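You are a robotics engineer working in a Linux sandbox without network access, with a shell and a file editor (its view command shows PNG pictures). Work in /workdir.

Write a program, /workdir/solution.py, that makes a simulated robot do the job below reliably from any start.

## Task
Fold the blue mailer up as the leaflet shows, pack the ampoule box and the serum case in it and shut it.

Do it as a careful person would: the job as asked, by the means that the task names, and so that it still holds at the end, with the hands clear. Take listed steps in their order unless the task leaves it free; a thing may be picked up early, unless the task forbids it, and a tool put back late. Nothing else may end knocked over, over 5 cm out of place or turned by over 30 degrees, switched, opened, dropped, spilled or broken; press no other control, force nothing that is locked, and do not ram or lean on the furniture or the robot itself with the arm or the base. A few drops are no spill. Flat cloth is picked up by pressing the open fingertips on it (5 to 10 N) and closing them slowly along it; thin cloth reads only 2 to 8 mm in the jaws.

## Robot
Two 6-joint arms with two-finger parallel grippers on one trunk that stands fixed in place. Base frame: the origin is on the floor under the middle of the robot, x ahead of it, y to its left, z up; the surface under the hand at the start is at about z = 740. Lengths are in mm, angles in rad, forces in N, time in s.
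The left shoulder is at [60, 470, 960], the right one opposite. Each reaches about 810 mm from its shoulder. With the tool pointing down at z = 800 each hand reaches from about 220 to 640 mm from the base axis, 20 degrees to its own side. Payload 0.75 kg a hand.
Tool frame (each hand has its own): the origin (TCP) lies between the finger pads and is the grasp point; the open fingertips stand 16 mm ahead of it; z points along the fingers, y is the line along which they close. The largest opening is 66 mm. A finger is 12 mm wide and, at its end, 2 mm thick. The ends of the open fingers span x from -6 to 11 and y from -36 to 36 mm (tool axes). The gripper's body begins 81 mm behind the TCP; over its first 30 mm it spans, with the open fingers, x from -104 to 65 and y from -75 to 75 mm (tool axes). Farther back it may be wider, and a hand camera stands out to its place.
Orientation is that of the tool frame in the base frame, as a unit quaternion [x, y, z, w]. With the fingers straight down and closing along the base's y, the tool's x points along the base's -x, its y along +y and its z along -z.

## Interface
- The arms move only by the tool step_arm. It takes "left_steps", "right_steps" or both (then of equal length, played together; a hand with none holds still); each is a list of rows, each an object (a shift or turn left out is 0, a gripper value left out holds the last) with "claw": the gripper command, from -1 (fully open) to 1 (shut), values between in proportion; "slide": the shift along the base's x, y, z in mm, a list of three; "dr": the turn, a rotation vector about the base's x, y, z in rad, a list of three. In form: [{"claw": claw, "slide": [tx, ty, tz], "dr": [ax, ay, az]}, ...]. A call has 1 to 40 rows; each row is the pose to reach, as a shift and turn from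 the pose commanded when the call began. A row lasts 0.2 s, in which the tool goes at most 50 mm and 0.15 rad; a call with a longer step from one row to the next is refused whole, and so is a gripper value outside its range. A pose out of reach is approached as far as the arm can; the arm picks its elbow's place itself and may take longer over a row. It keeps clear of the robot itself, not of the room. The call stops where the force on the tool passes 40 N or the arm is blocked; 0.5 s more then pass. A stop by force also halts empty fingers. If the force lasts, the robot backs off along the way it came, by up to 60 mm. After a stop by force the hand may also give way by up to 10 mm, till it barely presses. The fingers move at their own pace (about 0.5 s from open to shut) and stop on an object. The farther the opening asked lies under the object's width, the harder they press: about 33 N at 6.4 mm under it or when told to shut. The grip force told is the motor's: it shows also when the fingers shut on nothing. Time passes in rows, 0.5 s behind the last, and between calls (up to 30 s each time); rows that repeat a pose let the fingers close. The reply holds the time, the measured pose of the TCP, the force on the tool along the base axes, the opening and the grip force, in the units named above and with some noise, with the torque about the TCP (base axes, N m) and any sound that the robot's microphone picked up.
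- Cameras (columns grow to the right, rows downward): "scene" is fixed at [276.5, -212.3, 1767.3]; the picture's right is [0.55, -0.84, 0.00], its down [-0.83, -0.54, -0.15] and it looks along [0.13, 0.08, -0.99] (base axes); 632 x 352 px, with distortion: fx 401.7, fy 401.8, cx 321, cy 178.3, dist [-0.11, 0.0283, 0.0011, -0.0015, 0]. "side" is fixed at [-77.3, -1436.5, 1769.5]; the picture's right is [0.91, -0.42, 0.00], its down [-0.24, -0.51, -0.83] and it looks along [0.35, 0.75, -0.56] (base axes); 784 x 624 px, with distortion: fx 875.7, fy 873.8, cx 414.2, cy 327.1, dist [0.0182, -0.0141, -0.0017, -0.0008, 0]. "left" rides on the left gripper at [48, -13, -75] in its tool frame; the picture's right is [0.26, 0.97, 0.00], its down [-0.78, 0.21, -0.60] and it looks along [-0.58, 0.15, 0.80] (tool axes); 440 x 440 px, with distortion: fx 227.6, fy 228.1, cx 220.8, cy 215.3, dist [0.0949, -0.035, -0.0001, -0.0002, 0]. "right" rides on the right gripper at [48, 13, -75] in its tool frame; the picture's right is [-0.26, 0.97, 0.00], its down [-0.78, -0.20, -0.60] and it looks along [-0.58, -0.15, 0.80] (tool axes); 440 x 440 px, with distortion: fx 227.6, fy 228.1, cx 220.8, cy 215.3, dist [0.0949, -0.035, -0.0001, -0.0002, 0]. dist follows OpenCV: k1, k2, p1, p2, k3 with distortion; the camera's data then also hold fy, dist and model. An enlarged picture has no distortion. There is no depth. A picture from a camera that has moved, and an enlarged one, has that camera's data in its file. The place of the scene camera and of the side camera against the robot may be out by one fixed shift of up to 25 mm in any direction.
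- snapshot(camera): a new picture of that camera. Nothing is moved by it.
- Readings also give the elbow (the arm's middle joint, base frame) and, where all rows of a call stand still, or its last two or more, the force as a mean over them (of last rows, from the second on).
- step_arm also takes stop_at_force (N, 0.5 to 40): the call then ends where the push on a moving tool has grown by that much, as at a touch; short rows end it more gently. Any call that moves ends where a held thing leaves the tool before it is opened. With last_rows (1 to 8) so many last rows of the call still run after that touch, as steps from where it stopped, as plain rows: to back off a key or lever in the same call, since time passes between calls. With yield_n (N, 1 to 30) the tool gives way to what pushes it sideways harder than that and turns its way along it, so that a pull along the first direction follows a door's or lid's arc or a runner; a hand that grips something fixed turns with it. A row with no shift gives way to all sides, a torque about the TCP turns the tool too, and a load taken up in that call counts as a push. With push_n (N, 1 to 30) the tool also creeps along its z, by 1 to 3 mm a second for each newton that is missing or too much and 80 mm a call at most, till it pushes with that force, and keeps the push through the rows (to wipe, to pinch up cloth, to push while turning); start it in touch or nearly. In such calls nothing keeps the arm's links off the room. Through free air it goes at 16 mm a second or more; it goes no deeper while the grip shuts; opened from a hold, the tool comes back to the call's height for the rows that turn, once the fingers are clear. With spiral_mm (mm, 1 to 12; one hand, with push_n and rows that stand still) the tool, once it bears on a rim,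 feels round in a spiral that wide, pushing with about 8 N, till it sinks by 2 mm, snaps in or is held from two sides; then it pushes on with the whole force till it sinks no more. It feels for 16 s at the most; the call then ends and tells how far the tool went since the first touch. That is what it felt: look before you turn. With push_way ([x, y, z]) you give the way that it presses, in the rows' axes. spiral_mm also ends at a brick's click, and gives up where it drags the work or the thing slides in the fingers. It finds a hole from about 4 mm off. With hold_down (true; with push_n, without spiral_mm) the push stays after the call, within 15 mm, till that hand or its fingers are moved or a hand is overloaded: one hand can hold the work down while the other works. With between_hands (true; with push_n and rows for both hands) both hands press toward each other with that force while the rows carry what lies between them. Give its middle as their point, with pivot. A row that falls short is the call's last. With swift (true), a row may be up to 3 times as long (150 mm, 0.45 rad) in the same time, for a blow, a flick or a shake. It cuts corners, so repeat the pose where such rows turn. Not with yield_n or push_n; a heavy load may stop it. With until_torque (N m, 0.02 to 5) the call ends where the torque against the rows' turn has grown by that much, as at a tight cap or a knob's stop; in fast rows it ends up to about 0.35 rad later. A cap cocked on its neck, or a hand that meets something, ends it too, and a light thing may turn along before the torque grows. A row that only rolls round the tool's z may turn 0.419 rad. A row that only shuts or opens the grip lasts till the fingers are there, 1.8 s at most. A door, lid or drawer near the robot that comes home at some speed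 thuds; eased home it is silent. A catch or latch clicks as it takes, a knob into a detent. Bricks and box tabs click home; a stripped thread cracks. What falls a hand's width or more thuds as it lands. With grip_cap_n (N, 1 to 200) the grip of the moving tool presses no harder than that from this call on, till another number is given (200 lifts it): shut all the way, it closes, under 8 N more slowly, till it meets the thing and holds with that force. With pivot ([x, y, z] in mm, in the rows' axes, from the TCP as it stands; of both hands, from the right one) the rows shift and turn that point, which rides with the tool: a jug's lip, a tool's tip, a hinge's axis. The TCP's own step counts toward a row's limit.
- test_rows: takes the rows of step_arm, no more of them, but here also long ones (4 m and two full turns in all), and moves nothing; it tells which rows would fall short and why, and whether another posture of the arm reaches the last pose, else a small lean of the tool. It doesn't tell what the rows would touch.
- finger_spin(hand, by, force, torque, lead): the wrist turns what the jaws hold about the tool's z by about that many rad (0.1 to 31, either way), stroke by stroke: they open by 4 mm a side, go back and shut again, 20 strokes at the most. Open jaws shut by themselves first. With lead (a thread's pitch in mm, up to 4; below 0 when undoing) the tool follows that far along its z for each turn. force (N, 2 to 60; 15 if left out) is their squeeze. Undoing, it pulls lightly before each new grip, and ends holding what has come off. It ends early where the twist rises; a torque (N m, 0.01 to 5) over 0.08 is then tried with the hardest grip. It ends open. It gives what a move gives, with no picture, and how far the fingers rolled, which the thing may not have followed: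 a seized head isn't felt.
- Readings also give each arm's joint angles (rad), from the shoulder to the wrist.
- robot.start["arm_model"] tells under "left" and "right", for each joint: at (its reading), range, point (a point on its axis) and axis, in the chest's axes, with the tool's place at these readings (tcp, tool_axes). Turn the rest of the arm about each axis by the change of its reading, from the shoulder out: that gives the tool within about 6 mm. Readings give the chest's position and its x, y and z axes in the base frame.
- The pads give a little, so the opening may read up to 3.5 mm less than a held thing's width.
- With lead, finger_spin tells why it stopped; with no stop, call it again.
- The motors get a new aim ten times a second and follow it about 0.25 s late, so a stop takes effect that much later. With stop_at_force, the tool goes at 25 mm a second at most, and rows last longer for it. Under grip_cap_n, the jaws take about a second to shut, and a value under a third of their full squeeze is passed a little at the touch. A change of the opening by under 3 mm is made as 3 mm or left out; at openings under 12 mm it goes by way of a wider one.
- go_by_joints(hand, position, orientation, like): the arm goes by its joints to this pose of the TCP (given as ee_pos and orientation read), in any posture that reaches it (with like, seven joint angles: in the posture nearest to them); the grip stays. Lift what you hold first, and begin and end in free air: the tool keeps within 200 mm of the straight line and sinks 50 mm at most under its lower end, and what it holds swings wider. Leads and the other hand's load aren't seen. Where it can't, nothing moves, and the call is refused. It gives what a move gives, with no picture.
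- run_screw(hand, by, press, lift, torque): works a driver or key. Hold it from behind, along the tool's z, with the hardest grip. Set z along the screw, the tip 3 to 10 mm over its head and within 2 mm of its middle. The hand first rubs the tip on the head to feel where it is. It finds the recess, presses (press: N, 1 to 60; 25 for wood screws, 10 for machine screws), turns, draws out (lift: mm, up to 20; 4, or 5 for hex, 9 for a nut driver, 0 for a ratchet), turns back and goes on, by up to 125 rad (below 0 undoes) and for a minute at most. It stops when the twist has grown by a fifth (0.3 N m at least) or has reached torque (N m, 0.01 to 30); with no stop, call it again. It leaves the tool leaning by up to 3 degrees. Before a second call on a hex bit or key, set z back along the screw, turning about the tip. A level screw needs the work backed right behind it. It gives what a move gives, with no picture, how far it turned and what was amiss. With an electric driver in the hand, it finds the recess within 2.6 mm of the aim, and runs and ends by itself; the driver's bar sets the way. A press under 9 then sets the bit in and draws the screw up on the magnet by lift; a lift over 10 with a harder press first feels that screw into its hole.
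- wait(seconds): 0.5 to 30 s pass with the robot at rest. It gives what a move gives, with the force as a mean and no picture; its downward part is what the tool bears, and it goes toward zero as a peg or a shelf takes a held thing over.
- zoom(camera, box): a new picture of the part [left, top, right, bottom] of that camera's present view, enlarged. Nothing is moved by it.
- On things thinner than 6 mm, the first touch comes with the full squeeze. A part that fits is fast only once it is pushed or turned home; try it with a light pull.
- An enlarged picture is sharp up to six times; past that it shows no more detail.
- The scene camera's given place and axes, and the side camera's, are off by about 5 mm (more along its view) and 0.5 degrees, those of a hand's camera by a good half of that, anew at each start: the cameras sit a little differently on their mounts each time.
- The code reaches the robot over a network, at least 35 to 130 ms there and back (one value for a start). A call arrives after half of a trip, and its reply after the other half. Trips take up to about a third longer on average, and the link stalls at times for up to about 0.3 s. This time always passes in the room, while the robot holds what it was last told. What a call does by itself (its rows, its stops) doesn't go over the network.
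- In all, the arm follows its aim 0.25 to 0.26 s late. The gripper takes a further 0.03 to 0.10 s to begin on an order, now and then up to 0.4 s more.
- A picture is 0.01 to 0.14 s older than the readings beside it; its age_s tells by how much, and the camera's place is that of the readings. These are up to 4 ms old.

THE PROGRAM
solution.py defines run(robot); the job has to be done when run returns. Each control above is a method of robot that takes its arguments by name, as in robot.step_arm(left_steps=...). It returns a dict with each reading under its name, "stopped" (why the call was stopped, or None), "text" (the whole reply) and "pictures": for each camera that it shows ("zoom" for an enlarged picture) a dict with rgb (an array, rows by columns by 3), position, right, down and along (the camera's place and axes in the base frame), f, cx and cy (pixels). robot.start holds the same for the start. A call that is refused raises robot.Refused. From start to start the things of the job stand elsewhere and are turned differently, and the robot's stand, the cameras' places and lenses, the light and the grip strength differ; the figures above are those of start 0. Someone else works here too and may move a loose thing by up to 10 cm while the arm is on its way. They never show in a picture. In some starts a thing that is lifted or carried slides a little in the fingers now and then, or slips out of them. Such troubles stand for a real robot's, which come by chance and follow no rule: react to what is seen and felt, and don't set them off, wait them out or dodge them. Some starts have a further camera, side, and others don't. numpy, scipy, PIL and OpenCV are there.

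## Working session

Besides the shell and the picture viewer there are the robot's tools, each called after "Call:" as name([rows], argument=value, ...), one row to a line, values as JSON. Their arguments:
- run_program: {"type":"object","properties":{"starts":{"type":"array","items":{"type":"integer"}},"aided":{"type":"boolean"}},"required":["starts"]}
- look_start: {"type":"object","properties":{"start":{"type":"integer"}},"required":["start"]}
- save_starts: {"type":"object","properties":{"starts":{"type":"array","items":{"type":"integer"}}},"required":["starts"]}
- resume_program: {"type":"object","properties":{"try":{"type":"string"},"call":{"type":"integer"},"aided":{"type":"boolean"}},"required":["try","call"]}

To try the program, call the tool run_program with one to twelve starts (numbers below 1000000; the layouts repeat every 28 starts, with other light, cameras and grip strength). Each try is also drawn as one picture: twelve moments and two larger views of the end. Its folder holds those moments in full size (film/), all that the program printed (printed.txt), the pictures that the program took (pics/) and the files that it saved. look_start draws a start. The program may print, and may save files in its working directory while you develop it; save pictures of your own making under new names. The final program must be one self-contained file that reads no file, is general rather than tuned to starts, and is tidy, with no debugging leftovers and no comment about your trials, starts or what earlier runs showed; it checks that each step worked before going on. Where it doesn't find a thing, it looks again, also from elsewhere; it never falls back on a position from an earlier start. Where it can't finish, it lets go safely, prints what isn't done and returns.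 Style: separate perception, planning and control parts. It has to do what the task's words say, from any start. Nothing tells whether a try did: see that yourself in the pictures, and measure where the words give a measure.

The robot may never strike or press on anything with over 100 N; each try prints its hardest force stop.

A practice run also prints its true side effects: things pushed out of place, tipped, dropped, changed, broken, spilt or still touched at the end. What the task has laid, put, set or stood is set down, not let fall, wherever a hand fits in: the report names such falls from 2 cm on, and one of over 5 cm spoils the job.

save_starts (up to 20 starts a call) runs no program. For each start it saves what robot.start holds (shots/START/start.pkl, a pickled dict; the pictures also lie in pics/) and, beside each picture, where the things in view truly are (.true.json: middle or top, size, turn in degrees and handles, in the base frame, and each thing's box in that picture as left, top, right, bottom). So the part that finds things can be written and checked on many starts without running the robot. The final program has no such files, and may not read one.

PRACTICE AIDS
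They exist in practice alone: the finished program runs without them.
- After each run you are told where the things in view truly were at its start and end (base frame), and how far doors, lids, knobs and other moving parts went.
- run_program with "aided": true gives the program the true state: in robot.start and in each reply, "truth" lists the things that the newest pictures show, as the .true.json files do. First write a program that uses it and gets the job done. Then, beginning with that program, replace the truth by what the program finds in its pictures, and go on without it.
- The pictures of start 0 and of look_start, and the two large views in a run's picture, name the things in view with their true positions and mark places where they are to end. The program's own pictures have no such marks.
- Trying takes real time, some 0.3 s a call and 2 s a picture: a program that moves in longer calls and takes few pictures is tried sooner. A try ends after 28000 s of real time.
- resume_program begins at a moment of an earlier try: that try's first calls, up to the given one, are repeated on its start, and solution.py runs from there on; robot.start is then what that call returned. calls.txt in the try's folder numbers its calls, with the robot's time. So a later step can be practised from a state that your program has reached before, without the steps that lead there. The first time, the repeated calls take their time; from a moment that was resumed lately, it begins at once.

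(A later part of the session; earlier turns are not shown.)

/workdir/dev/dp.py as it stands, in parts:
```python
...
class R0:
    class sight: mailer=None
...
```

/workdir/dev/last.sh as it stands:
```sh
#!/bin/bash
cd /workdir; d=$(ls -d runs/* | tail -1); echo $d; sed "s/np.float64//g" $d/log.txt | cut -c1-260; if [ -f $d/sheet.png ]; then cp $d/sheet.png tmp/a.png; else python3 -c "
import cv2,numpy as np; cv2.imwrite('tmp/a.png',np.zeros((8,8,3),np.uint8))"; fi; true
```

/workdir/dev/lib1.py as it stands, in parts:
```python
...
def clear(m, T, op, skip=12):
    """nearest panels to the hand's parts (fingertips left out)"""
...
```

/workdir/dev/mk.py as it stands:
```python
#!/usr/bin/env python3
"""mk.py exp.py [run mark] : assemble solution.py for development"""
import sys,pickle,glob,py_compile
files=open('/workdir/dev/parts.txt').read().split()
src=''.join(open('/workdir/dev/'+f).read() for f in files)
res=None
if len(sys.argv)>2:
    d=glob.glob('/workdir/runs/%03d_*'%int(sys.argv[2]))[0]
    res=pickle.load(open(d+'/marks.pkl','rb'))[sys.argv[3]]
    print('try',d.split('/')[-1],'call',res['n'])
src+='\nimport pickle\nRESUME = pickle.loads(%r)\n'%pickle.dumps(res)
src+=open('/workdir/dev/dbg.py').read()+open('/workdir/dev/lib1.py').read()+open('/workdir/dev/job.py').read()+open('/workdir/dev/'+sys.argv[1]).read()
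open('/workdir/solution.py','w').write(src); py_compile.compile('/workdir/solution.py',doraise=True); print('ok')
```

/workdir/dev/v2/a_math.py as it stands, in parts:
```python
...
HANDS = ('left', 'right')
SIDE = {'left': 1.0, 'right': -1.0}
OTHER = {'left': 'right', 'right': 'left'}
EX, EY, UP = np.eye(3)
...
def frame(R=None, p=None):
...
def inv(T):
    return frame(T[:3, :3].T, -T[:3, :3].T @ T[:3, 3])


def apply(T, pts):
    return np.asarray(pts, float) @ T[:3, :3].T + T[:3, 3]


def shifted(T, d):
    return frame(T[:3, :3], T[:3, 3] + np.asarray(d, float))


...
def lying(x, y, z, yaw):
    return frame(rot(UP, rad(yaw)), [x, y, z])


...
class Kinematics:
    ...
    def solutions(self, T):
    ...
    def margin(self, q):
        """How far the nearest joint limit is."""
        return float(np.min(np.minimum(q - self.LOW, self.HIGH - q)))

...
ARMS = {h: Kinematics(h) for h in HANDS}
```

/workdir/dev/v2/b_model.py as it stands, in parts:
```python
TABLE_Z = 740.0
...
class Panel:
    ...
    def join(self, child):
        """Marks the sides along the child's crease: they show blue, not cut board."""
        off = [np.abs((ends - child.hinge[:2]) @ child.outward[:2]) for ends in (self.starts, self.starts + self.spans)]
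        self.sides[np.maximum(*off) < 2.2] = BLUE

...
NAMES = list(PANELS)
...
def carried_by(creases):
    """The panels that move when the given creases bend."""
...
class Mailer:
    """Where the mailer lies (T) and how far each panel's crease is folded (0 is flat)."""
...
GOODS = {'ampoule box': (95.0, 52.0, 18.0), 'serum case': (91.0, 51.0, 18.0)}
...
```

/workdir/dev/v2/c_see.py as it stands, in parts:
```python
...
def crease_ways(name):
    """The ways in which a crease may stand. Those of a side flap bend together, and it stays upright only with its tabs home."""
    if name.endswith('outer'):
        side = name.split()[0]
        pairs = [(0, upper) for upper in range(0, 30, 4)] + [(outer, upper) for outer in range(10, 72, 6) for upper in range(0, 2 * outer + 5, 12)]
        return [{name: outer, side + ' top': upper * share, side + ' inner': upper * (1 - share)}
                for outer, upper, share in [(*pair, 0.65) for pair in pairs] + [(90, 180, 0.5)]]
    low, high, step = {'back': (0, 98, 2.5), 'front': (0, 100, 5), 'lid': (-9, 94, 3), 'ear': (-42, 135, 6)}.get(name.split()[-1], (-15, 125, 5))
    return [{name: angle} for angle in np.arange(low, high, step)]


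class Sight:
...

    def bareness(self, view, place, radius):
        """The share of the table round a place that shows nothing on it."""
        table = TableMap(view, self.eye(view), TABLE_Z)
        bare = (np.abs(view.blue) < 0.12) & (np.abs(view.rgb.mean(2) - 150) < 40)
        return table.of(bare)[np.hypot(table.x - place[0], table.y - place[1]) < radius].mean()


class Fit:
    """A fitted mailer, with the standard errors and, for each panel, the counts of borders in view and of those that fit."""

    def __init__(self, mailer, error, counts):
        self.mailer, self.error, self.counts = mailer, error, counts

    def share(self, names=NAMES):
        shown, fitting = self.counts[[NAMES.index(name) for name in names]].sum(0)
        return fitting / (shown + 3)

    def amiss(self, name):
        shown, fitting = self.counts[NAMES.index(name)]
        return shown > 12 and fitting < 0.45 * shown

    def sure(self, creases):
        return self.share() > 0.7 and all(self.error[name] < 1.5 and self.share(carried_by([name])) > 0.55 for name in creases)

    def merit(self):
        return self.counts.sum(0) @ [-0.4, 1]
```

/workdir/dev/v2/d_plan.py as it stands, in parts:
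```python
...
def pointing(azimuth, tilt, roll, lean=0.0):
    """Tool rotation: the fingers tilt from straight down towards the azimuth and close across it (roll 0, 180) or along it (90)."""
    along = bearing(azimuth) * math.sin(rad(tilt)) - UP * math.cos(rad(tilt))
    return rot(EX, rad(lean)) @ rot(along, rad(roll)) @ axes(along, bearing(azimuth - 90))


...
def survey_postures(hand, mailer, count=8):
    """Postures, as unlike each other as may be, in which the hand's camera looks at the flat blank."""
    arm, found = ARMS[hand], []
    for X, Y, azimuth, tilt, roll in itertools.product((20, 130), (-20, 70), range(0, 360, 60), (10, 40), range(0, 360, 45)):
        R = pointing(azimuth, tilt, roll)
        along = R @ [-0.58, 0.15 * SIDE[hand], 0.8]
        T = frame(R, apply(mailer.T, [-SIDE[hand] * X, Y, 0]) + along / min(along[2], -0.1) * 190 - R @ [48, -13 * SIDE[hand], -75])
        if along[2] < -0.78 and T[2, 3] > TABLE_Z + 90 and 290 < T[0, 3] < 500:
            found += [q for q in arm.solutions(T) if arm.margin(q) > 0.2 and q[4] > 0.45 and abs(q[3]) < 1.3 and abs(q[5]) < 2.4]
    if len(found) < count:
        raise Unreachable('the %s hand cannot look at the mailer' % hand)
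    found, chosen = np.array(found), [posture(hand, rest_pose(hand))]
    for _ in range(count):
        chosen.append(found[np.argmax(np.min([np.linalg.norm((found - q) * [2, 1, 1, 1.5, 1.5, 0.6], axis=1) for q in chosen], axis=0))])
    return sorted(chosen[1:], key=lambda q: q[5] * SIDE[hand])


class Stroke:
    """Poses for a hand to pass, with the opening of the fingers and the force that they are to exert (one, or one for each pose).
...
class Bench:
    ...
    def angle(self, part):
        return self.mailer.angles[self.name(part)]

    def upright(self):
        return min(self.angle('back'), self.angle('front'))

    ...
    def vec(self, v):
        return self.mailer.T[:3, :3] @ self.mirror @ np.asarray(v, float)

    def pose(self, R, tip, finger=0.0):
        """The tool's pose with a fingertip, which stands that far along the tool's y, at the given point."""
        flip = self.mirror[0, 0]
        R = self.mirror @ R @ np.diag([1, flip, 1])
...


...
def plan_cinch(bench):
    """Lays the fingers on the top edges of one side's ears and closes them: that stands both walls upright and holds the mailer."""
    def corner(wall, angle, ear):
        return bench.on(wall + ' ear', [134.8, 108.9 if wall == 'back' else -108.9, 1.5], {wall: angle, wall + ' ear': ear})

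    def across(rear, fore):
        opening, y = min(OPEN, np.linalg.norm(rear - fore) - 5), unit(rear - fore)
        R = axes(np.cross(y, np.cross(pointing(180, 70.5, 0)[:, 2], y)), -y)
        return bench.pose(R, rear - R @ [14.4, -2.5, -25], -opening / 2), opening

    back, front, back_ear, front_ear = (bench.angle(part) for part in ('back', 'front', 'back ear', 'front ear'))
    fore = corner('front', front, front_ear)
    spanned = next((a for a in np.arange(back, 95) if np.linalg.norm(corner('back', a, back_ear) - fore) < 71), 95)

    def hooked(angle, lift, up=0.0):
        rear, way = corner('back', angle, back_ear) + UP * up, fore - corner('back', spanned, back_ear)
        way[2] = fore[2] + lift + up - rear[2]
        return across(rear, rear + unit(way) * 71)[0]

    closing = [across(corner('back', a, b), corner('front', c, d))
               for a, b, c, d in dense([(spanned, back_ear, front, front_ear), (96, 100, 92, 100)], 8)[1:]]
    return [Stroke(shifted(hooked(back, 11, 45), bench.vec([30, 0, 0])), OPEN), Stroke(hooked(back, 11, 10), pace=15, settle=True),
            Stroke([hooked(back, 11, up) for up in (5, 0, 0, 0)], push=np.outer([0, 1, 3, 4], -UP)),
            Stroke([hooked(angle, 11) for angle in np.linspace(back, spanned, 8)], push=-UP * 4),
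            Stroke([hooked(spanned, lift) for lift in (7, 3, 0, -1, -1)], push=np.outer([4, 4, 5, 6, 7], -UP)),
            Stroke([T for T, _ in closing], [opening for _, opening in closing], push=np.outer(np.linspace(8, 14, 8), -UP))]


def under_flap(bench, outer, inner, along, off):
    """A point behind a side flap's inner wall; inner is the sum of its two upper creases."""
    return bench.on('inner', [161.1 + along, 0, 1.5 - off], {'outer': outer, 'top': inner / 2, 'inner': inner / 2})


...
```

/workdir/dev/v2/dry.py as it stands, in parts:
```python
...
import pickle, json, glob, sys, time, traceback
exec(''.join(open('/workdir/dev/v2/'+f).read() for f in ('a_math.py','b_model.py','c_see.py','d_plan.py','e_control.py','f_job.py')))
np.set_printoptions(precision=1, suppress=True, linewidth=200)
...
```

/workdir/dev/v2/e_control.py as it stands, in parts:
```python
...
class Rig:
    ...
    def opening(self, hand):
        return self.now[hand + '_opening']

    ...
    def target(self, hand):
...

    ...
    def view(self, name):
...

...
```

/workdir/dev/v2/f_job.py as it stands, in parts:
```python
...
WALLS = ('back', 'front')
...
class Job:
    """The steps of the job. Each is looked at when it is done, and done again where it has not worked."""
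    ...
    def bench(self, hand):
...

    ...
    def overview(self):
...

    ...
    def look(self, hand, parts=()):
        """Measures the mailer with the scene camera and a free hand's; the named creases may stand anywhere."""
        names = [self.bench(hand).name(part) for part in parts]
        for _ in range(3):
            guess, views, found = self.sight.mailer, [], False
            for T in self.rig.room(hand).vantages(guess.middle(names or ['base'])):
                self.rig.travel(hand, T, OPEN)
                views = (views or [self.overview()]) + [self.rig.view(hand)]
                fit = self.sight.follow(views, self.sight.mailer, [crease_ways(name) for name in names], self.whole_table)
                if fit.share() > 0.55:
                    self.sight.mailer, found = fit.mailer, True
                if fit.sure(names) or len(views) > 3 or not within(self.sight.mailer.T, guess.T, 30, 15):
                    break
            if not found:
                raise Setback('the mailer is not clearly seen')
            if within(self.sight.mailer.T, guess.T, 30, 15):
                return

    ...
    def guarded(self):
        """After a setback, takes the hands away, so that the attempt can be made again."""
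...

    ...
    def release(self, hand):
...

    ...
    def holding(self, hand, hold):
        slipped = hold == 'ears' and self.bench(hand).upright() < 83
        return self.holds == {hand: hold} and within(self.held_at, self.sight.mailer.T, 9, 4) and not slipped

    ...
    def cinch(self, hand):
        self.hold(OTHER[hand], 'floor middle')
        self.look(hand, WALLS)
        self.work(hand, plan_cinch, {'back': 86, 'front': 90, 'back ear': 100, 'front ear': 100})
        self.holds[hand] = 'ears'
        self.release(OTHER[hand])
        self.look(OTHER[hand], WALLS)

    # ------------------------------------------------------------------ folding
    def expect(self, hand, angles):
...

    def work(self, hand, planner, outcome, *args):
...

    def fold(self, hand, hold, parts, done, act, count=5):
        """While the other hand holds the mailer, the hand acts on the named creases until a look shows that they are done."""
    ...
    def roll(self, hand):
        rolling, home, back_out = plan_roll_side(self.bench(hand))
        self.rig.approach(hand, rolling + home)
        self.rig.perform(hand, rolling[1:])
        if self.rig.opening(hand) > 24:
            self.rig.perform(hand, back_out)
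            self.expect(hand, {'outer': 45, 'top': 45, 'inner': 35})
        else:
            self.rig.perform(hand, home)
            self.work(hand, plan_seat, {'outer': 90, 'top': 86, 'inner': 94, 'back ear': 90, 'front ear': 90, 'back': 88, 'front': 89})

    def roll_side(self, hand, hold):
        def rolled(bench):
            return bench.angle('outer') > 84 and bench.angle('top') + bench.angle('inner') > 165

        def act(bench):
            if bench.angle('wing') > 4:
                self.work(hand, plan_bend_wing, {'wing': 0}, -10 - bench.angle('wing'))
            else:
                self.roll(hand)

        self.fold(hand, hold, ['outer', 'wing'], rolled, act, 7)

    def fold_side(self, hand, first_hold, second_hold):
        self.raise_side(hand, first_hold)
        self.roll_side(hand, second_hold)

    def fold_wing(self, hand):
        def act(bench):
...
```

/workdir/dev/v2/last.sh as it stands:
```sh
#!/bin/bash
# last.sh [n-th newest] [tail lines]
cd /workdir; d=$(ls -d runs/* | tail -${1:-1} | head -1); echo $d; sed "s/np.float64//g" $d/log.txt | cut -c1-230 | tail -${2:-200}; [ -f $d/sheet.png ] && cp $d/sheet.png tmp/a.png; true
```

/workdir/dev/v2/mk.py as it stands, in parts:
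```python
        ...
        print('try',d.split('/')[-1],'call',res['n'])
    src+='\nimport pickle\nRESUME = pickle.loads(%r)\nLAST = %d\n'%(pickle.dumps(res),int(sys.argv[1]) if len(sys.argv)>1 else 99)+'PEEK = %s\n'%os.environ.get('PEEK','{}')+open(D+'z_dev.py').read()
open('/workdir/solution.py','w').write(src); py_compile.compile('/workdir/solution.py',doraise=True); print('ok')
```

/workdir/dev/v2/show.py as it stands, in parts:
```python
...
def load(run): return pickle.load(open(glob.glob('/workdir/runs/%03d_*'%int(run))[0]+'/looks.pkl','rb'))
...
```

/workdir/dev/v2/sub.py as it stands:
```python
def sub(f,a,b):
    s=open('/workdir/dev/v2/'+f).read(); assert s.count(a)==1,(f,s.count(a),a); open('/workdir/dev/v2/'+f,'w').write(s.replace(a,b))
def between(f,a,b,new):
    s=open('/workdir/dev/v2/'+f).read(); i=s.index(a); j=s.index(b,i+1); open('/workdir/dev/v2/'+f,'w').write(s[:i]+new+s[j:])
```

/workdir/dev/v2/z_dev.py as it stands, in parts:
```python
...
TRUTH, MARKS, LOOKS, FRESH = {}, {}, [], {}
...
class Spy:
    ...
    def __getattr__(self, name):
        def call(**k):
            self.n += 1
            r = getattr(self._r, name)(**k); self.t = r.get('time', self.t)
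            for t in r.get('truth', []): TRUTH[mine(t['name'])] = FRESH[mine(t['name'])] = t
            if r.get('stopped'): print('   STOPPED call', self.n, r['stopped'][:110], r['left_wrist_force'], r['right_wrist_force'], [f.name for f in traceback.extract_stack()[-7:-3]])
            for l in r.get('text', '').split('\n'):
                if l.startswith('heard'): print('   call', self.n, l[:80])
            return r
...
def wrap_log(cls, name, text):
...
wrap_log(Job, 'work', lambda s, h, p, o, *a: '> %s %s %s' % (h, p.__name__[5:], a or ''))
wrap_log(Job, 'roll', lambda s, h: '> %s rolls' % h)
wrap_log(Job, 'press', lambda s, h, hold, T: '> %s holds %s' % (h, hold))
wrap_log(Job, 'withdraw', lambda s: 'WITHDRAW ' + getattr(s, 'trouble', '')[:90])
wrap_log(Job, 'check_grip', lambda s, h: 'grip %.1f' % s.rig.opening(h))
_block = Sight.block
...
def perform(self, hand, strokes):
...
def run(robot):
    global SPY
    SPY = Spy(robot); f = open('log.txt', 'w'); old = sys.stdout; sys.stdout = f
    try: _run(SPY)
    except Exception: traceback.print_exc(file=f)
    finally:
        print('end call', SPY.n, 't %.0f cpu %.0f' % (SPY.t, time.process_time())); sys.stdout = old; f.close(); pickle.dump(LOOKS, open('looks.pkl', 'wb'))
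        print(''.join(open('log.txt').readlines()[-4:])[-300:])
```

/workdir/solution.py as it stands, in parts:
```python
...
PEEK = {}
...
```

```bash
cd /workdir/dev/v2; cat > /tmp/ed1.py <<'EOF'
import sys; sys.path.insert(0,'/workdir/dev/v2')
from sub import *
# cinch trim
sub('d_plan.py',"(96, 100, 92, 100)], 8)[1:]]","(95, 100, 90, 100)], 8)[1:]]")
sub('d_plan.py',"def under_flap(",'''def walls_ready(bench):
    """A side flap rolls only between walls that lean out a very little: else it lands on their ears, or on their top edges."""
    return 84.5 < bench.angle('front') < 89 and 85 < bench.angle('back') < 89.5


def plan_trim(bench, T, opening):
    """Shifts the cinching fingers, and changes their opening where that helps, to set both walls as a side flap needs them."""
    back, front = 0.87 * (87.4 - bench.angle('back')), 0.87 * (86.8 - bench.angle('front'))
    closer = math.copysign(max(abs(back + front), 3.2), back + front) if abs(back + front) > 1.9 else 0
    return [Stroke(shifted(T, bench.vec(EY) * (front - back) / 2), opening - closer if closer else None, pace=1.5, dwell=2)]


def under_flap(''')
sub('f_job.py',"self.bench(hand).upright() < 83","self.bench(hand).upright() < 78")
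sub('f_job.py',"""{'back': 86, 'front': 90, 'back ear': 100, 'front ear': 100})
        self.holds[hand] = 'ears'
        self.release(OTHER[hand])
        self.look(OTHER[hand], WALLS)
""","""{'back': 87, 'front': 87, 'back ear': 100, 'front ear': 100})
        self.holds[hand] = 'ears'
        self.release(OTHER[hand])

    def trim(self, hand):
        self.rig.perform(hand, plan_trim(self.bench(hand), self.rig.target(hand), self.rig.opening(hand)))
        self.expect(hand, {'back': 87, 'front': 87})
""")
between('f_job.py',"            self.rig.perform(hand, home)\n            self.work(hand, plan_seat","    def fold_side(",'''            self.rig.perform(hand, home)
            self.expect(hand, {'outer': 90, 'top': 86, 'inner': 94, 'back ear': 90, 'front ear': 90, 'back': 88, 'front': 89})

    def roll_side(self, hand, hold):
        def rolled(bench):
            return bench.angle('outer') > 84 and bench.angle('top') + bench.angle('inner') > 165

        def act(bench):
            if bench.angle('wing') > 4:
                self.work(hand, plan_bend_wing, {'wing': 0}, -10 - bench.angle('wing'))
            elif hold == 'ears' and not walls_ready(bench):
                self.trim(OTHER[hand])
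            else:
                self.roll(hand)

        self.fold(hand, hold, [*WALLS, 'outer', 'wing'], rolled, act, 10)
        with self.guarded():
            self.work(hand, plan_seat, {})

''')
sub('c_see.py',"for outer in range(10, 72, 6) for upper in range(0, 2 * outer + 5, 12)]","for outer in range(10, 72, 6) for upper in range(0, 130, 12)]")
sub('c_see.py',"""    def amiss(self, name):
        shown, fitting = self.counts[NAMES.index(name)]
        return shown > 12 and fitting < 0.45 * shown
""","""    def amiss(self, *names):
        shown, fitting = self.counts[[NAMES.index(name) for name in names]].sum(0)
        return shown > 12 and fitting < 0.45 * shown
""")
sub('f_job.py',"""                    self.sight.mailer, found = fit.mailer, True
""","""                    self.sight.mailer, found = fit.mailer, not any(fit.amiss(*carried_by([name])) for name in names)
""")
between('c_see.py',"\n    def bareness(","\n\nclass Fit:","")
sub('z_dev.py',"wrap_log(Job, 'roll',","wrap_log(Job, 'trim', lambda s, h: '> %s trims from opening %.1f' % (h, s.rig.opening(h)))\nwrap_log(Job, 'roll',")
EOF
python3 /tmp/ed1.py; sed -n '/def block/,/class Fit/p' c_see.py | tail -8; python3 dry.py 1 2>&1 | tail -30; python3 t_follow.py 64 403 423 435 484 498
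```

```text
                x, value = climb(lambda x: judge.value(block(x)), np.array(start, float), [8, 8, 8], 5)
                found.append((value * favour, block(x)))
        best = max(found, key=lambda pair: pair[0])[1]
        pro, contra = judge.cover(best)
        return best if pro > 0.2 * length * width and contra < 0.3 * pro else None


class Fit:
start 1
   fold_front: ['right'] ['stand 11.34']
   fold_front: ['right'] ['stand 11.00']
   fold_front: ['right'] ['stand 12.00']
   fold_front: ['right'] ['stand 7.52']
   fold_front: ['right'] ['hands 26.11']
   fold_front: ['right'] ['hands 27.78']
   fold_front: ['right'] ['stand 10.34']
   fold_front: ['right'] ['hands 29.64']
   fold_front: ['right'] ['hands 29.84']
   fold_side/raise_side: ['right'] ['hands 17.68']
   fold_side/raise_side: ['right'] ['hands 20.65']
   fold_side/roll_side/hold/cinch: ['left'] ['hands 26.46']
   fold_side/roll_side/hold/cinch: ['left'] ['hands 27.50']
   fold_side/roll_side/hold/cinch: ['left'] ['hands 29.37']
   pack_ampoules/pack/set_down/travel: route left short 9
   pack_ampoules/release/travel: route left short 1
   pack_serum/pack/set_down/travel: route right short 10
The mailer is folded, packed and shut.
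  calls 378 rows 4204 pics 96 cpu 7
403 2 sh 0.87 cpu 3.6 at 372 -50 -89 err 3.3 2.0 0.5 *RI=120/103
423 4 sh 0.81 cpu 4.3 at 372 -35 -89 err 3.2 3.3 0.1
435 2 sh 0.91 cpu 2.1 at 376 -31 -94 err 2.3 1.7 0.1
484 4 sh 0.77 cpu 8.6 at 384 -43 -94 err 2.2 2.7 0.4 *RI=94/106
498 2 sh 0.87 cpu 8.5 at 386 -41 -95 err 0.4 2.8 0.2 *RFE=70/44 *RO=90/12 *RI=180/105
```

```bash
cd /workdir/dev/v2; ./mk.py 1
```

```text
ok
```

Call:
run_program(starts=[0,2,3,4], aided=true)

```text
start 0: the program ran to its end; ended at 210 s after 124 calls; force stops 0; side effects: none; picture: runs/065_start0/film.png
truly, at the start (base frame, mm): blue mailer middle [371.0, -151.0, 741.0], turned -114.0 degrees; ampoule box middle [436.0, 139.0, 749.0], turned 101.0 degrees; blue mailer inside top [374.0, -153.0, 743.0], turned -114.0 degrees; serum case middle [310.0, -441.0, 749.0], turned 141.0 degrees; blue mailer right back ear middle [405.0, -293.0, 741.0], turned to 0.0 degrees (shut 90.0, open 0.0); blue mailer right lid wing middle [492.0, -318.0, 741.0], turned to 0.0 degrees (shut 90.0, open 0.0); blue mailer right inner wall middle [294.0, -326.0, 741.0], turned to 0.0 degrees (shut 90.0, open 0.0); blue mailer right wall top middle [307.0, -296.0, 741.0], turned to 0.0 degrees (shut 90.0, open 0.0); blue mailer right outer wall middle [321.0, -265.0, 741.0], turned to -0.0 degrees (shut 90.0, open 0.0); blue mailer back wall middle [453.0, -187.0, 741.0], turned to -0.0 degrees (shut 90.0, open 0.0); blue mailer lid middle [533.0, -222.0, 741.0], turned to -0.0 degrees (shut 90.0, open 0.0); blue mailer left front ear middle [336.0, -9.0, 741.0], turned to -0.0 degrees (shut 90.0, open 0.0); blue mailer right front ear middle [243.0, -222.0, 741.0], turned to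 -0.0 degrees (shut 90.0, open 0.0); blue mailer front wall middle [289.0, -115.0, 741.0], turned to 0.0 degrees (shut 90.0, open 0.0); blue mailer tuck flap middle [610.0, -256.0, 741.0], turned to -0.0 degrees (shut 90.0, open 0.0); blue mailer left outer wall middle [420.0, -37.0, 741.0], turned to -0.0 degrees (shut 90.0, open 0.0)
truly, at the end (base frame, mm): blue mailer middle [332.0, -70.0, 742.0], turned -91.0 degrees; ampoule box middle [561.0, 246.0, 749.0], turned -135.0 degrees; blue mailer inside top [336.0, -70.0, 743.0], turned -91.0 degrees; serum case middle [310.0, -441.0, 749.0], turned 141.0 degrees; scrap tray middle [360.0, 410.0, 755.0], turned -90.0 degrees; element middle [310.0, 555.0, 762.0], turned -90.0 degrees; clogged element middle [460.0, 560.0, 762.0], turned -90.0 degrees; blue mailer right inner wall middle [327.0, -261.0, 742.0], turned to 0.0 degrees (shut 90.0, open 0.0); blue mailer right wall top middle [328.0, -228.0, 742.0], turned to 1.1 degrees (shut 90.0, open 0.0); blue mailer right outer wall middle [329.0, -194.0, 741.0], turned to -0.0 degrees (shut 90.0, open 0.0); blue mailer right back ear middle [417.0, -188.0, 742.0], turned to 0.1 degrees (shut 90.0, open 0.0); blue mailer right front ear middle [241.0, -184.0, 742.0], turned to 0.1 degrees (shut 90.0, open 0.0); blue mailer right lid wing middle [508.0, -179.0, 742.0], turned to 0.0 degrees (shut 90.0, open 0.0); blue mailer left inner wall middle [337.0, 121.0, 742.0], turned to -0.0 degrees (shut 90.0, open 0.0); blue mailer left wall top middle [336.0, 88.0, 742.0], turned to 0.7 degrees (shut 90.0, open 0.0)
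truly, parts that move: blue mailer right back ear turns from 90 (shut) to 0 (open) degrees: 0 at the start, 0 to 0.1 on the way, 0.1 at the end; blue mailer right lid wing turns from 90 (shut) to 0 (open) degrees: 0 at the start, 0 to 0 on the way, 0 at the end; blue mailer right inner wall turns from 90 (shut) to 0 (open) degrees: 0 at the start, 0 to 0 on the way, 0 at the end; blue mailer right wall top turns from 90 (shut) to 0 (open) degrees: 0 at the start, 0 to 1.1 on the way, 1.1 at the end; blue mailer right outer wall turns from 90 (shut) to 0 (open) degrees: -0 at the start, -0.1 to -0 on the way, -0 at the end; blue mailer back wall turns from 90 (shut) to 0 (open) degrees: -0 at the start, -0 to -0 on the way, -0 at the end; blue mailer lid turns from 90 (shut) to 0 (open) degrees: -0 at the start, -0 to -0 on the way, 0 at the end; blue mailer left front ear turns from 90 (shut) to 0 (open) degrees: -0 at the start, -0 to -0 on the way, 0 at the end
 121 look r v2 sh 0.95 at 327 -71 -91 err -4.5 -0.9 -0.3
The mailer is folded, packed and shut.
 121 WITHDRAW it did not come out right
end call 124 t 210 cpu 14

start 2: the program ran to its end; ended at 14 s after 22 calls; force stops 0; side effects: none; picture: runs/065_start2/film.png
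truly, at the start (base frame, mm): blue mailer middle [336.0, -222.0, 741.0], turned -57.0 degrees; ampoule box middle [390.0, 78.0, 749.0], turned -21.0 degrees; blue mailer inside top [339.0, -220.0, 743.0], turned -57.0 degrees; serum case middle [243.0, -462.0, 749.0], turned 47.0 degrees; blue mailer left inner wall middle [233.0, -61.0, 741.0], turned to 0.0 degrees (shut 90.0, open 0.0); blue mailer left wall top middle [251.0, -89.0, 741.0], turned to 0.0 degrees (shut 90.0, open 0.0); blue mailer left back ear middle [348.0, -77.0, 741.0], turned to 0.0 degrees (shut 90.0, open 0.0); blue mailer left outer wall middle [269.0, -118.0, 741.0], turned to -0.0 degrees (shut 90.0, open 0.0); blue mailer left lid wing middle [430.0, -38.0, 741.0], turned to 0.0 degrees (shut 90.0, open 0.0); blue mailer left front ear middle [199.0, -172.0, 741.0], turned to -0.0 degrees (shut 90.0, open 0.0); blue mailer back wall middle [411.0, -174.0, 741.0], turned to -0.0 degrees (shut 90.0, open 0.0); blue mailer lid middle [485.0, -127.0, 741.0], turned to -0.0 degrees (shut 90.0, open 0.0); blue mailer right front ear middle [324.0, -368.0, 741.0], turned to -0.0 degrees (shut 90.0, open 0.0); blue mailer front wall middle [261.0, -270.0, 741.0], turned to 0.0 degrees (shut 90.0, open 0.0); blue mailer right inner wall middle [439.0, -383.0, 741.0], turned to 0.0 degrees (shut 90.0, open 0.0); blue mailer right wall top middle [421.0, -355.0, 741.0], turned to 0.0 degrees (shut 90.0, open 0.0)
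truly, at the end (base frame, mm): blue mailer middle [336.0, -222.0, 741.0], turned -57.0 degrees; ampoule box middle [390.0, 78.0, 749.0], turned -21.0 degrees; blue mailer inside top [339.0, -220.0, 743.0], turned -57.0 degrees; serum case middle [243.0, -462.0, 749.0], turned 47.0 degrees; element middle [260.0, 505.0, 762.0], turned -90.0 degrees; scrap tray middle [310.0, 360.0, 755.0], turned -90.0 degrees; clogged element middle [410.0, 510.0, 762.0], turned -90.0 degrees; blue mailer right front ear middle [324.0, -368.0, 741.0], turned to -0.0 degrees (shut 90.0, open 0.0); blue mailer right wall top middle [421.0, -355.0, 741.0], turned to 0.0 degrees (shut 90.0, open 0.0); blue mailer right inner wall middle [439.0, -383.0, 741.0], turned to 0.0 degrees (shut 90.0, open 0.0); blue mailer right outer wall middle [402.0, -327.0, 741.0], turned to -0.0 degrees (shut 90.0, open 0.0); blue mailer front wall middle [261.0, -270.0, 741.0], turned to 0.0 degrees (shut 90.0, open 0.0); blue mailer right back ear middle [473.0, -273.0, 741.0], turned to 0.0 degrees (shut 90.0, open 0.0); blue mailer back wall middle [411.0, -174.0, 741.0], turned to -0.0 degrees (shut 90.0, open 0.0); blue mailer left front ear middle [199.0, -172.0, 741.0], turned to -0.0 degrees (shut 90.0, open 0.0); demister leaflet middle [659.0, 580.0, 873.0], turned -90.0 degrees
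truly, parts that move: blue mailer left inner wall turns from 90 (shut) to 0 (open) degrees: 0 at the start, 0 to 0 on the way, 0 at the end; blue mailer left wall top turns from 90 (shut) to 0 (open) degrees: 0 at the start, 0 to 0 on the way, 0 at the end; blue mailer left back ear turns from 90 (shut) to 0 (open) degrees: 0 at the start, 0 to 0 on the way, 0 at the end; blue mailer left outer wall turns from 90 (shut) to 0 (open) degrees: -0 at the start, -0 to -0 on the way, -0 at the end; blue mailer left lid wing turns from 90 (shut) to 0 (open) degrees: 0 at the start, 0 to 0 on the way, 0 at the end; blue mailer left front ear turns from 90 (shut) to 0 (open) degrees: -0 at the start, -0 to -0 on the way, -0 at the end; blue mailer back wall turns from 90 (shut) to 0 (open) degrees: -0 at the start, -0 to -0 on the way, -0 at the end; blue mailer lid turns from 90 (shut) to 0 (open) degrees: -0 at the start, -0 to -0 on the way, -0 at the end
Stopped while finding the mailer: the left hand cannot look at the mailer.
Not done: finding the mailer; making room.
 20 WITHDRAW the left hand cannot look at the mailer
end call 22 t 14 cpu 3

start 3: the program ran to its end; ended at 155 s after 91 calls; force stops 0; side effects: none; picture: runs/065_start3/film.png
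truly, at the start (base frame, mm): blue mailer middle [347.0, -172.0, 741.0], turned -93.0 degrees; ampoule box middle [290.0, 148.0, 749.0], turned -17.0 degrees; blue mailer inside top [351.0, -172.0, 743.0], turned -93.0 degrees; serum case middle [419.0, -503.0, 749.0], turned -91.0 degrees; blue mailer left front ear middle [265.0, -51.0, 741.0], turned to -0.0 degrees (shut 90.0, open 0.0); blue mailer left wall top middle [356.0, -15.0, 741.0], turned to 0.0 degrees (shut 90.0, open 0.0); blue mailer left inner wall middle [357.0, 19.0, 741.0], turned to 0.0 degrees (shut 90.0, open 0.0); blue mailer left outer wall middle [354.0, -48.0, 741.0], turned to -0.0 degrees (shut 90.0, open 0.0); blue mailer left back ear middle [441.0, -61.0, 741.0], turned to 0.0 degrees (shut 90.0, open 0.0); blue mailer front wall middle [258.0, -167.0, 741.0], turned to 0.0 degrees (shut 90.0, open 0.0); blue mailer right inner wall middle [337.0, -363.0, 741.0], turned to 0.0 degrees (shut 90.0, open 0.0); blue mailer right wall top middle [339.0, -330.0, 741.0], turned to 0.0 degrees (shut 90.0, open 0.0); blue mailer back wall middle [437.0, -177.0, 741.0], turned to -0.0 degrees (shut 90.0, open 0.0); blue mailer right outer wall middle [340.0, -296.0, 741.0], turned to -0.0 degrees (shut 90.0, open 0.0); blue mailer left lid wing middle [531.0, -77.0, 741.0], turned to 0.0 degrees (shut 90.0, open 0.0); blue mailer right back ear middle [429.0, -293.0, 741.0], turned to 0.0 degrees (shut 90.0, open 0.0)
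truly, at the end (base frame, mm): blue mailer middle [324.0, -72.0, 742.0], turned -90.0 degrees; ampoule box middle [550.0, 247.0, 749.0], turned -134.0 degrees; blue mailer inside top [328.0, -72.0, 743.0], turned -90.0 degrees; serum case middle [419.0, -503.0, 749.0], turned -91.0 degrees; scrap tray middle [360.0, 410.0, 755.0], turned -90.0 degrees; element middle [310.0, 555.0, 762.0], turned -90.0 degrees; clogged element middle [460.0, 560.0, 762.0], turned -90.0 degrees; blue mailer right inner wall middle [324.0, -263.0, 742.0], turned to 0.0 degrees (shut 90.0, open 0.0); blue mailer right wall top middle [324.0, -230.0, 742.0], turned to 0.8 degrees (shut 90.0, open 0.0); blue mailer right outer wall middle [324.0, -196.0, 742.0], turned to -0.0 degrees (shut 90.0, open 0.0); blue mailer right back ear middle [412.0, -188.0, 742.0], turned to 0.1 degrees (shut 90.0, open 0.0); blue mailer right front ear middle [236.0, -188.0, 742.0], turned to 0.1 degrees (shut 90.0, open 0.0); blue mailer right lid wing middle [502.0, -176.0, 742.0], turned to 0.1 degrees (shut 90.0, open 0.0); blue mailer left inner wall middle [323.0, 119.0, 742.0], turned to -0.0 degrees (shut 90.0, open 0.0); blue mailer left wall top middle [323.0, 86.0, 742.0], turned to 0.7 degrees (shut 90.0, open 0.0)
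truly, parts that move: blue mailer left front ear turns from 90 (shut) to 0 (open) degrees: -0 at the start, -0 to -0 on the way, 0 at the end; blue mailer left wall top turns from 90 (shut) to 0 (open) degrees: 0 at the start, 0 to 0.7 on the way, 0.7 at the end; blue mailer left inner wall turns from 90 (shut) to 0 (open) degrees: 0 at the start, 0 to 0 on the way, -0 at the end; blue mailer left outer wall turns from 90 (shut) to 0 (open) degrees: -0 at the start, -0.1 to -0 on the way, 0 at the end; blue mailer left back ear turns from 90 (shut) to 0 (open) degrees: 0 at the start, 0 to 0 on the way, 0 at the end; blue mailer front wall turns from 90 (shut) to 0 (open) degrees: 0 at the start, 0 to 0.1 on the way, 0.1 at the end; blue mailer right inner wall turns from 90 (shut) to 0 (open) degrees: 0 at the start, 0 to 0 on the way, 0 at the end; blue mailer right wall top turns from 90 (shut) to 0 (open) degrees: 0 at the start, 0 to 0.8 on the way, 0.8 at the end
 88 look r v2 sh 0.95 at 326 -75 -90 err 1.8 -2.9 -0.0
The mailer is folded, packed and shut.
 88 WITHDRAW it did not come out right
end call 91 t 155 cpu 10

start 4: the program ran to its end; ended at 158 s after 91 calls; force stops 0; side effects: none; picture: runs/065_start4/film.png
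truly, at the start (base frame, mm): blue mailer middle [302.0, -129.0, 741.0], turned -106.0 degrees; ampoule box middle [429.0, 147.0, 749.0], turned -157.0 degrees; blue mailer inside top [306.0, -131.0, 743.0], turned -106.0 degrees; serum case middle [283.0, -424.0, 749.0], turned 45.0 degrees; blue mailer left outer wall middle [336.0, -10.0, 741.0], turned to -0.0 degrees (shut 90.0, open 0.0); blue mailer left front ear middle [249.0, 7.0, 741.0], turned to -0.0 degrees (shut 90.0, open 0.0); blue mailer left wall top middle [346.0, 22.0, 741.0], turned to 0.0 degrees (shut 90.0, open 0.0); blue mailer left inner wall middle [355.0, 54.0, 741.0], turned to 0.0 degrees (shut 90.0, open 0.0); blue mailer front wall middle [216.0, -105.0, 741.0], turned to 0.0 degrees (shut 90.0, open 0.0); blue mailer left back ear middle [419.0, -42.0, 741.0], turned to 0.0 degrees (shut 90.0, open 0.0); blue mailer right lid wing middle [444.0, -280.0, 741.0], turned to 0.0 degrees (shut 90.0, open 0.0); blue mailer right back ear middle [354.0, -266.0, 741.0], turned to 0.0 degrees (shut 90.0, open 0.0); blue mailer back wall middle [388.0, -154.0, 741.0], turned to -0.0 degrees (shut 90.0, open 0.0); blue mailer right inner wall middle [249.0, -313.0, 741.0], turned to 0.0 degrees (shut 90.0, open 0.0); blue mailer right wall top middle [258.0, -281.0, 741.0], turned to 0.0 degrees (shut 90.0, open 0.0); blue mailer right outer wall middle [267.0, -249.0, 741.0], turned to -0.0 degrees (shut 90.0, open 0.0)
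truly, at the end (base frame, mm): blue mailer middle [326.0, -74.0, 742.0], turned -92.0 degrees; ampoule box middle [559.0, 242.0, 749.0], turned -136.0 degrees; blue mailer inside top [330.0, -74.0, 743.0], turned -92.0 degrees; serum case middle [283.0, -424.0, 749.0], turned 45.0 degrees; scrap tray middle [360.0, 410.0, 755.0], turned -90.0 degrees; element middle [310.0, 555.0, 762.0], turned -90.0 degrees; clogged element middle [460.0, 560.0, 762.0], turned -90.0 degrees; blue mailer right inner wall middle [320.0, -265.0, 742.0], turned to -0.0 degrees (shut 90.0, open 0.0); blue mailer right wall top middle [321.0, -232.0, 742.0], turned to 0.8 degrees (shut 90.0, open 0.0); blue mailer right outer wall middle [322.0, -198.0, 742.0], turned to -0.0 degrees (shut 90.0, open 0.0); blue mailer right back ear middle [411.0, -193.0, 742.0], turned to 0.1 degrees (shut 90.0, open 0.0); blue mailer right front ear middle [234.0, -188.0, 742.0], turned to 0.2 degrees (shut 90.0, open 0.0); blue mailer right lid wing middle [501.0, -184.0, 742.0], turned to 0.1 degrees (shut 90.0, open 0.0); blue mailer left inner wall middle [331.0, 117.0, 742.0], turned to -0.0 degrees (shut 90.0, open 0.0); blue mailer left wall top middle [330.0, 84.0, 742.0], turned to 0.5 degrees (shut 90.0, open 0.0)
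truly, parts that move: blue mailer left outer wall turns from 90 (shut) to 0 (open) degrees: -0 at the start, -0.1 to -0 on the way, -0 at the end; blue mailer left front ear turns from 90 (shut) to 0 (open) degrees: -0 at the start, -0 to -0 on the way, 0 at the end; blue mailer left wall top turns from 90 (shut) to 0 (open) degrees: 0 at the start, 0 to 0.5 on the way, 0.5 at the end; blue mailer left inner wall turns from 90 (shut) to 0 (open) degrees: 0 at the start, 0 to 0 on the way, -0 at the end; blue mailer front wall turns from 90 (shut) to 0 (open) degrees: 0 at the start, 0 to 0.2 on the way, 0.2 at the end; blue mailer left back ear turns from 90 (shut) to 0 (open) degrees: 0 at the start, 0 to 0.1 on the way, 0.1 at the end; blue mailer right lid wing turns from 90 (shut) to 0 (open) degrees: 0 at the start, 0 to 0.1 on the way, 0.1 at the end; blue mailer right back ear turns from 90 (shut) to 0 (open) degrees: 0 at the start, 0 to 0.1 on the way, 0.1 at the end
 88 look r v2 sh 0.96 at 323 -71 -91 err -2.8 2.9 1.0
The mailer is folded, packed and shut.
 88 WITHDRAW it did not come out right
end call 91 t 158 cpu 9
```

```bash
cd /workdir/dev/v2; for i in 4 3 2 1; do ./last.sh $i 30; done
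```

```text
runs/065_start0
== 0 finding the mailer (call 1, t 0)
== 1 making room (call 42, t 82)
 45  ampoule box [432.5 138.  749. ] 102 ('true', [436.0, 139.0, 749.0], 101.0, 0)
 47  ampoule box [432.  138.5 749. ] 101 ('true', [436.0, 139.0, 749.0], 101.0, 0)
 51  ampoule box [431.5 139.5 749. ] 101 ('true', [436.0, 139.0, 749.0], 101.0, 0)
 54  ampoule box [369.  125.5 749. ] 105 ('true', [374.0, 125.0, 749.0], 105.0, 0)
 54 WITHDRAW the ampoule box has moved
 61  ampoule box [370.5 124.  749. ] 106 ('true', [374.0, 125.0, 749.0], 105.0, 0)
 63  ampoule box [370. 124. 749.] 104 ('true', [374.0, 125.0, 749.0], 105.0, 0)
 66  ampoule box [369.5 125.5 749. ] 105 ('true', [374.0, 125.0, 749.0], 105.0, 0)
 69  ampoule box [369.5 125.5 749. ] 105 ('true', [374.0, 125.0, 749.0], 105.0, 0)
 71 grip 50.4
 72 grip 50.4
 74 grip 50.4
 82  ampoule box [557.5 250.  749. ] 45 ('true', [561.0, 246.0, 749.0], -135.0, 0)
 84  serum case [ 303.5 -441.   749. ] 140 ('true', [310.0, -441.0, 749.0], 141.0, 0)
 87 look r v2 sh 0.92 at 366 -151 -113 err -4.9 -0.0 0.6
 89 look r v2 sh 0.92 at 366 -151 -113 err -4.9 -0.1 0.6
 90 > left holds outer wall
 94 > right holds outer wall
 105 look r v2 sh 0.94 at 331 -75 -93 err -4.2 -0.7 -0.2
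 106 > left holds outer wall
 110 > right holds outer wall
 121 look r v2 sh 0.95 at 327 -71 -91 err -4.5 -0.9 -0.3
The mailer is folded, packed and shut.
 121 WITHDRAW it did not come out right
end call 124 t 210 cpu 14
runs/065_start2
== 0 finding the mailer (call 1, t 0)
 6 WITHDRAW the left hand cannot look at the mailer
 10 WITHDRAW the left hand cannot look at the mailer
 14 WITHDRAW the left hand cannot look at the mailer
 18 WITHDRAW the left hand cannot look at the mailer
Stopped while finding the mailer: the left hand cannot look at the mailer.
Not done: finding the mailer; making room.
 20 WITHDRAW the left hand cannot look at the mailer
end call 22 t 14 cpu 3
runs/065_start3
== 0 finding the mailer (call 1, t 0)
== 1 making room (call 42, t 81)
 45  ampoule box [293. 151. 749.] 162 ('true', [290.0, 148.0, 749.0], -17.0, 0)
 47  ampoule box [292.5 151.  749. ] 162 ('true', [290.0, 148.0, 749.0], -17.0, 0)
 51  ampoule box [293. 148. 749.] 162 ('true', [290.0, 148.0, 749.0], -17.0, 0)
 54  ampoule box [293.  147.5 749. ] 162 ('true', [290.0, 148.0, 749.0], -17.0, 0)
 56 grip 50.4
 57 grip 50.4
 59 grip 50.4
 67  ampoule box [556.5 249.  749. ] 46 ('true', [550.0, 247.0, 749.0], -134.0, 0)
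 69  serum case [ 420. -506.  749.] 88 ('true', [419.0, -503.0, 749.0], -91.0, 0)
 72 look r v2 sh 0.95 at 349 -175 -93 err 1.8 -3.0 -0.2
 73 > left holds outer wall
 77 > right holds outer wall
 88 look r v2 sh 0.95 at 326 -75 -90 err 1.8 -2.9 -0.0
The mailer is folded, packed and shut.
 88 WITHDRAW it did not come out right
end call 91 t 155 cpu 10
runs/065_start4
== 0 finding the mailer (call 1, t 0)
== 1 making room (call 42, t 79)
 45  ampoule box [422. 153. 749.] 24 ('true', [429.0, 147.0, 749.0], -157.0, 0)
 47  ampoule box [421.  152.5 749. ] 22 ('true', [429.0, 147.0, 749.0], -157.0, 0)
 51  ampoule box [423.5 151.5 749. ] 23 ('true', [429.0, 147.0, 749.0], -157.0, 0)
 54  ampoule box [424.  151.5 749. ] 23 ('true', [429.0, 147.0, 749.0], -157.0, 0)
 56 grip 50.7
 57 grip 50.7
 59 grip 50.7
 67  ampoule box [553. 250. 749.] 46 ('true', [559.0, 242.0, 749.0], -136.0, 0)
 69  serum case [ 285. -423.  749.] 46 ('true', [283.0, -424.0, 749.0], 45.0, 0)
 72 look r v2 sh 0.94 at 300 -127 -105 err -2.0 2.1 0.5
 73 > left holds outer wall
 77 > right holds outer wall
 88 look r v2 sh 0.96 at 323 -71 -91 err -2.8 2.9 1.0
The mailer is folded, packed and shut.
 88 WITHDRAW it did not come out right
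end call 91 t 158 cpu 9
```

```bash
cd /workdir/dev/v2; cat > /tmp/t1.py <<'EOF'
exec(''.join(open('/workdir/dev/v2/'+f).read() for f in ('a_math.py','b_model.py','c_see.py','d_plan.py')))
import glob,json,pickle,inspect
for n in range(14):
    tr={}
    for f in glob.glob(f'/workdir/shots/{n}/pics/*.true.json'):
        d=json.load(open(f))
        for t in (d if isinstance(d,list) else d.get('things',d)): tr[t['name']]=t
    t=tr['blue mailer']; M=Mailer(lying(*t['centre'][:2],740,t['yaw']))
    out=[]
    for hand in HANDS:
        arm, found = ARMS[hand], []
        for X, Y, azimuth, tilt, roll in itertools.product((20, 130), (-20, 70), range(0, 360, 60), (10, 40), range(0, 360, 45)):
            R = pointing(azimuth, tilt, roll)
            along = R @ [-0.58, 0.15 * SIDE[hand], 0.8]
            T = frame(R, apply(M.T, [-SIDE[hand] * X, Y, 0]) + along / min(along[2], -0.1) * 190 - R @ [48, -13 * SIDE[hand], -75])
            if along[2] < -0.78 and T[2, 3] > TABLE_Z + 90 and 290 < T[0, 3] < 500:
                found += [q for q in arm.solutions(T) if arm.margin(q) > 0.2 and q[4] > 0.45 and abs(q[3]) < 1.3 and abs(q[5]) < 2.4]
        out.append(len(found))
    print(n,t['centre'],t['yaw'],out, 'side' in pickle.load(open(f'/workdir/shots/{n}/start.pkl','rb'))['pictures'], [(tr[k]['centre'][:2],tr[k]['yaw']) for k in GOODS if k in tr])
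EOF
python3 /tmp/t1.py
```

```text
0 [371.0, -151.0, 741.0] -114.0 [17, 99] True [([436.0, 139.0], 101.0), ([310.0, -441.0], 141.0)]
1 [380.0, -159.0, 741.0] -94.0 [24, 107] True [([359.0, 198.0], 43.0), ([412.0, -496.0], 93.0)]
2 [336.0, -222.0, 741.0] -57.0 [8, 110] True [([390.0, 78.0], -21.0), ([243.0, -462.0], 47.0)]
3 [347.0, -172.0, 741.0] -93.0 [20, 104] True [([290.0, 148.0], -17.0), ([419.0, -503.0], -91.0)]
4 [302.0, -129.0, 741.0] -106.0 [30, 61] True [([429.0, 147.0], -157.0), ([283.0, -424.0], 45.0)]
5 [320.0, -214.0, 741.0] -108.0 [10, 81] True [([419.0, 75.0], -22.0), ([373.0, -468.0], 77.0)]
6 [376.0, -97.0, 741.0] -110.0 [35, 100] True [([589.0, 214.0], 48.0), ([449.0, -469.0], -168.0)]
7 [385.0, -115.0, 741.0] -121.0 [23, 100] True [([299.0, 147.0], 164.0), ([404.0, -445.0], -10.0)]
8 [329.0, -122.0, 741.0] -62.0 [31, 102] True [([495.0, 206.0], 63.0), ([298.0, -428.0], -44.0)]
9 [317.0, -41.0, 741.0] -78.0 [59, 85] True [([319.0, 277.0], 74.0), ([299.0, -442.0], -84.0)]
10 [352.0, -152.0, 741.0] -123.0 [16, 83] True [([391.0, 184.0], -124.0), ([310.0, -488.0], -152.0)]
11 [295.0, -108.0, 741.0] -109.0 [36, 59] True [([254.0, 234.0], 105.0), ([324.0, -427.0], 139.0)]
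12 [369.0, -140.0, 741.0] -109.0 [23, 100] True [([396.0, 194.0], -37.0), ([448.0, -485.0], 6.0)]
13 [320.0, -132.0, 741.0] -72.0 [31, 102] True [([444.0, 123.0], 30.0), ([308.0, -434.0], 149.0)]
```

```bash
cd /workdir/dev/v2; cat > /tmp/ed2.py <<'EOF'
import sys; sys.path.insert(0,'/workdir/dev/v2')
from sub import *
between('d_plan.py',"    for X, Y, azimuth, tilt, roll in itertools.product((20, 130)","    if len(found) < count:",'''    for X, Y, height in ((20, -20, 190), (20, 70, 190), (130, -20, 190), (130, 70, 190), (150, 20, 230), (190, -20, 200), (90, 150, 220), (200, 60, 250)):
        if height > 190 and len(found) >= 3 * count:
            break
        for azimuth, tilt, roll in itertools.product(range(0, 360, 60 if height == 190 else 30), (10, 40), range(0, 360, 45)):
            R = pointing(azimuth, tilt, roll)
            along = R @ [-0.58, 0.15 * SIDE[hand], 0.8]
            T = frame(R, apply(mailer.T, [-SIDE[hand] * X, Y, 0]) + along / min(along[2], -0.1) * height - R @ [48, -13 * SIDE[hand], -75])
            if along[2] < -0.78 and T[2, 3] > TABLE_Z + 90 and 290 < T[0, 3] < 500:
                found += [q for q in arm.solutions(T) if arm.margin(q) > 0.2 and q[4] > 0.45 and abs(q[3]) < 1.3 and abs(q[5]) < 2.4]
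''')
sub('z_dev.py',"wrap_log(Job, 'check_grip', lambda s, h: 'grip %.1f' % s.rig.opening(h))","""_check = Job.check_grip
def check_grip(self, hand):
    FRESH.clear(); load = self.rig.load[hand]; T = self.rig.pose(hand); views = [self.rig.overview(T[None, :3, 3], 80), self.rig.view(hand)]
    t = min((TRUTH[n] for n in GOODS if n in TRUTH), key=lambda t: np.linalg.norm(T[:3, 3] - t['centre']))
    print(' %d grip %.1f' % (SPY.n, self.rig.opening(hand)), 'held', load.T[:3, 3], 'true', apply(inv(T), t['centre']), t['tilt'])
    LOOKS.append(dict(n=SPY.n, views=[(v.name, cv2.imencode('.png', v.cam.rgb)[1], v.cam.T, v.cam.K, v.cam.dist, v.joints) for v in views], guess=(self.sight.mailer.T, self.sight.mailer.angles),
                      held=(hand, T, load.T, load.size, t), sight=(self.sight.grey, self.sight.offset, self.sight.mount)))
    _check(self, hand)
Job.check_grip = check_grip""")
sub('z_dev.py',"            self.n += 1\n","            self.n += 1\n            if self.t > PEEK.get('until', 2300): raise KeyboardInterrupt\n")
sub('z_dev.py',"    except Exception: traceback.print_exc(file=f)","    except KeyboardInterrupt: print('OUT OF TIME')\n    except Exception: traceback.print_exc(file=f)")
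EOF
python3 /tmp/ed2.py; cat > /tmp/t1.py <<'EOF'
exec(''.join(open('/workdir/dev/v2/'+f).read() for f in ('a_math.py','b_model.py','c_see.py','d_plan.py')))
import time
for p in [(336,-222,-57),(336,-300,-57),(400,-300,-120),(300,-310,-100),(317,50,-78),(450,-200,-90)]:
    M=Mailer(lying(p[0],p[1],740,p[2])); t=time.time()
    for h in HANDS:
        try: survey_postures(h,M); print(p,h,'ok %.1f'%(time.time()-t))
        except Unreachable as e: print(p,e)
EOF
python3 /tmp/t1.py; python3 dry.py 2 5 6 7 9 2>&1 | grep -v "stand 1\|hands 2"; ./mk.py 12
```

```text
(336, -222, -57) left ok 0.1
(336, -222, -57) right ok 0.1
(336, -300, -57) left ok 0.1
(336, -300, -57) right ok 0.1
(400, -300, -120) the left hand cannot look at the mailer
(400, -300, -120) right ok 0.1
(300, -310, -100) left ok 0.1
(300, -310, -100) right ok 0.1
(317, 50, -78) left ok 0.0
(317, 50, -78) right ok 0.1
(450, -200, -90) left ok 0.1
(450, -200, -90) right ok 0.1
start 2
   fold_front: ['right'] ['stand 7.52']
   fold_side/raise_side: ['right'] ['hands 17.68']
   pack_ampoules/pack/set_down/travel: route left short 9
   pack_ampoules/release/travel: route left short 1
   pack_serum/pack/pick: ['right'] ['stand 7.05']
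   pack_serum/pack/pick: ['right'] ['stand 6.22']
   pack_serum/pack/pick: ['right'] ['stand 9.56']
   pack_serum/pack/set_down/travel: route right short 10
The mailer is folded, packed and shut.
  calls 380 rows 4268 pics 96 cpu 8
start 5
   make_room: carried ampoule box
The mailer is folded, packed and shut.
  calls 29 rows 303 pics 4 cpu 1
start 6
   make_room: carried ampoule box
The mailer is folded, packed and shut.
  calls 28 rows 237 pics 4 cpu 0
start 7
   make_room: carried ampoule box
The mailer is folded, packed and shut.
  calls 28 rows 247 pics 4 cpu 1
start 9
   make_room: carried ampoule box
The mailer is folded, packed and shut.
  calls 28 rows 239 pics 4 cpu 0
ok
```

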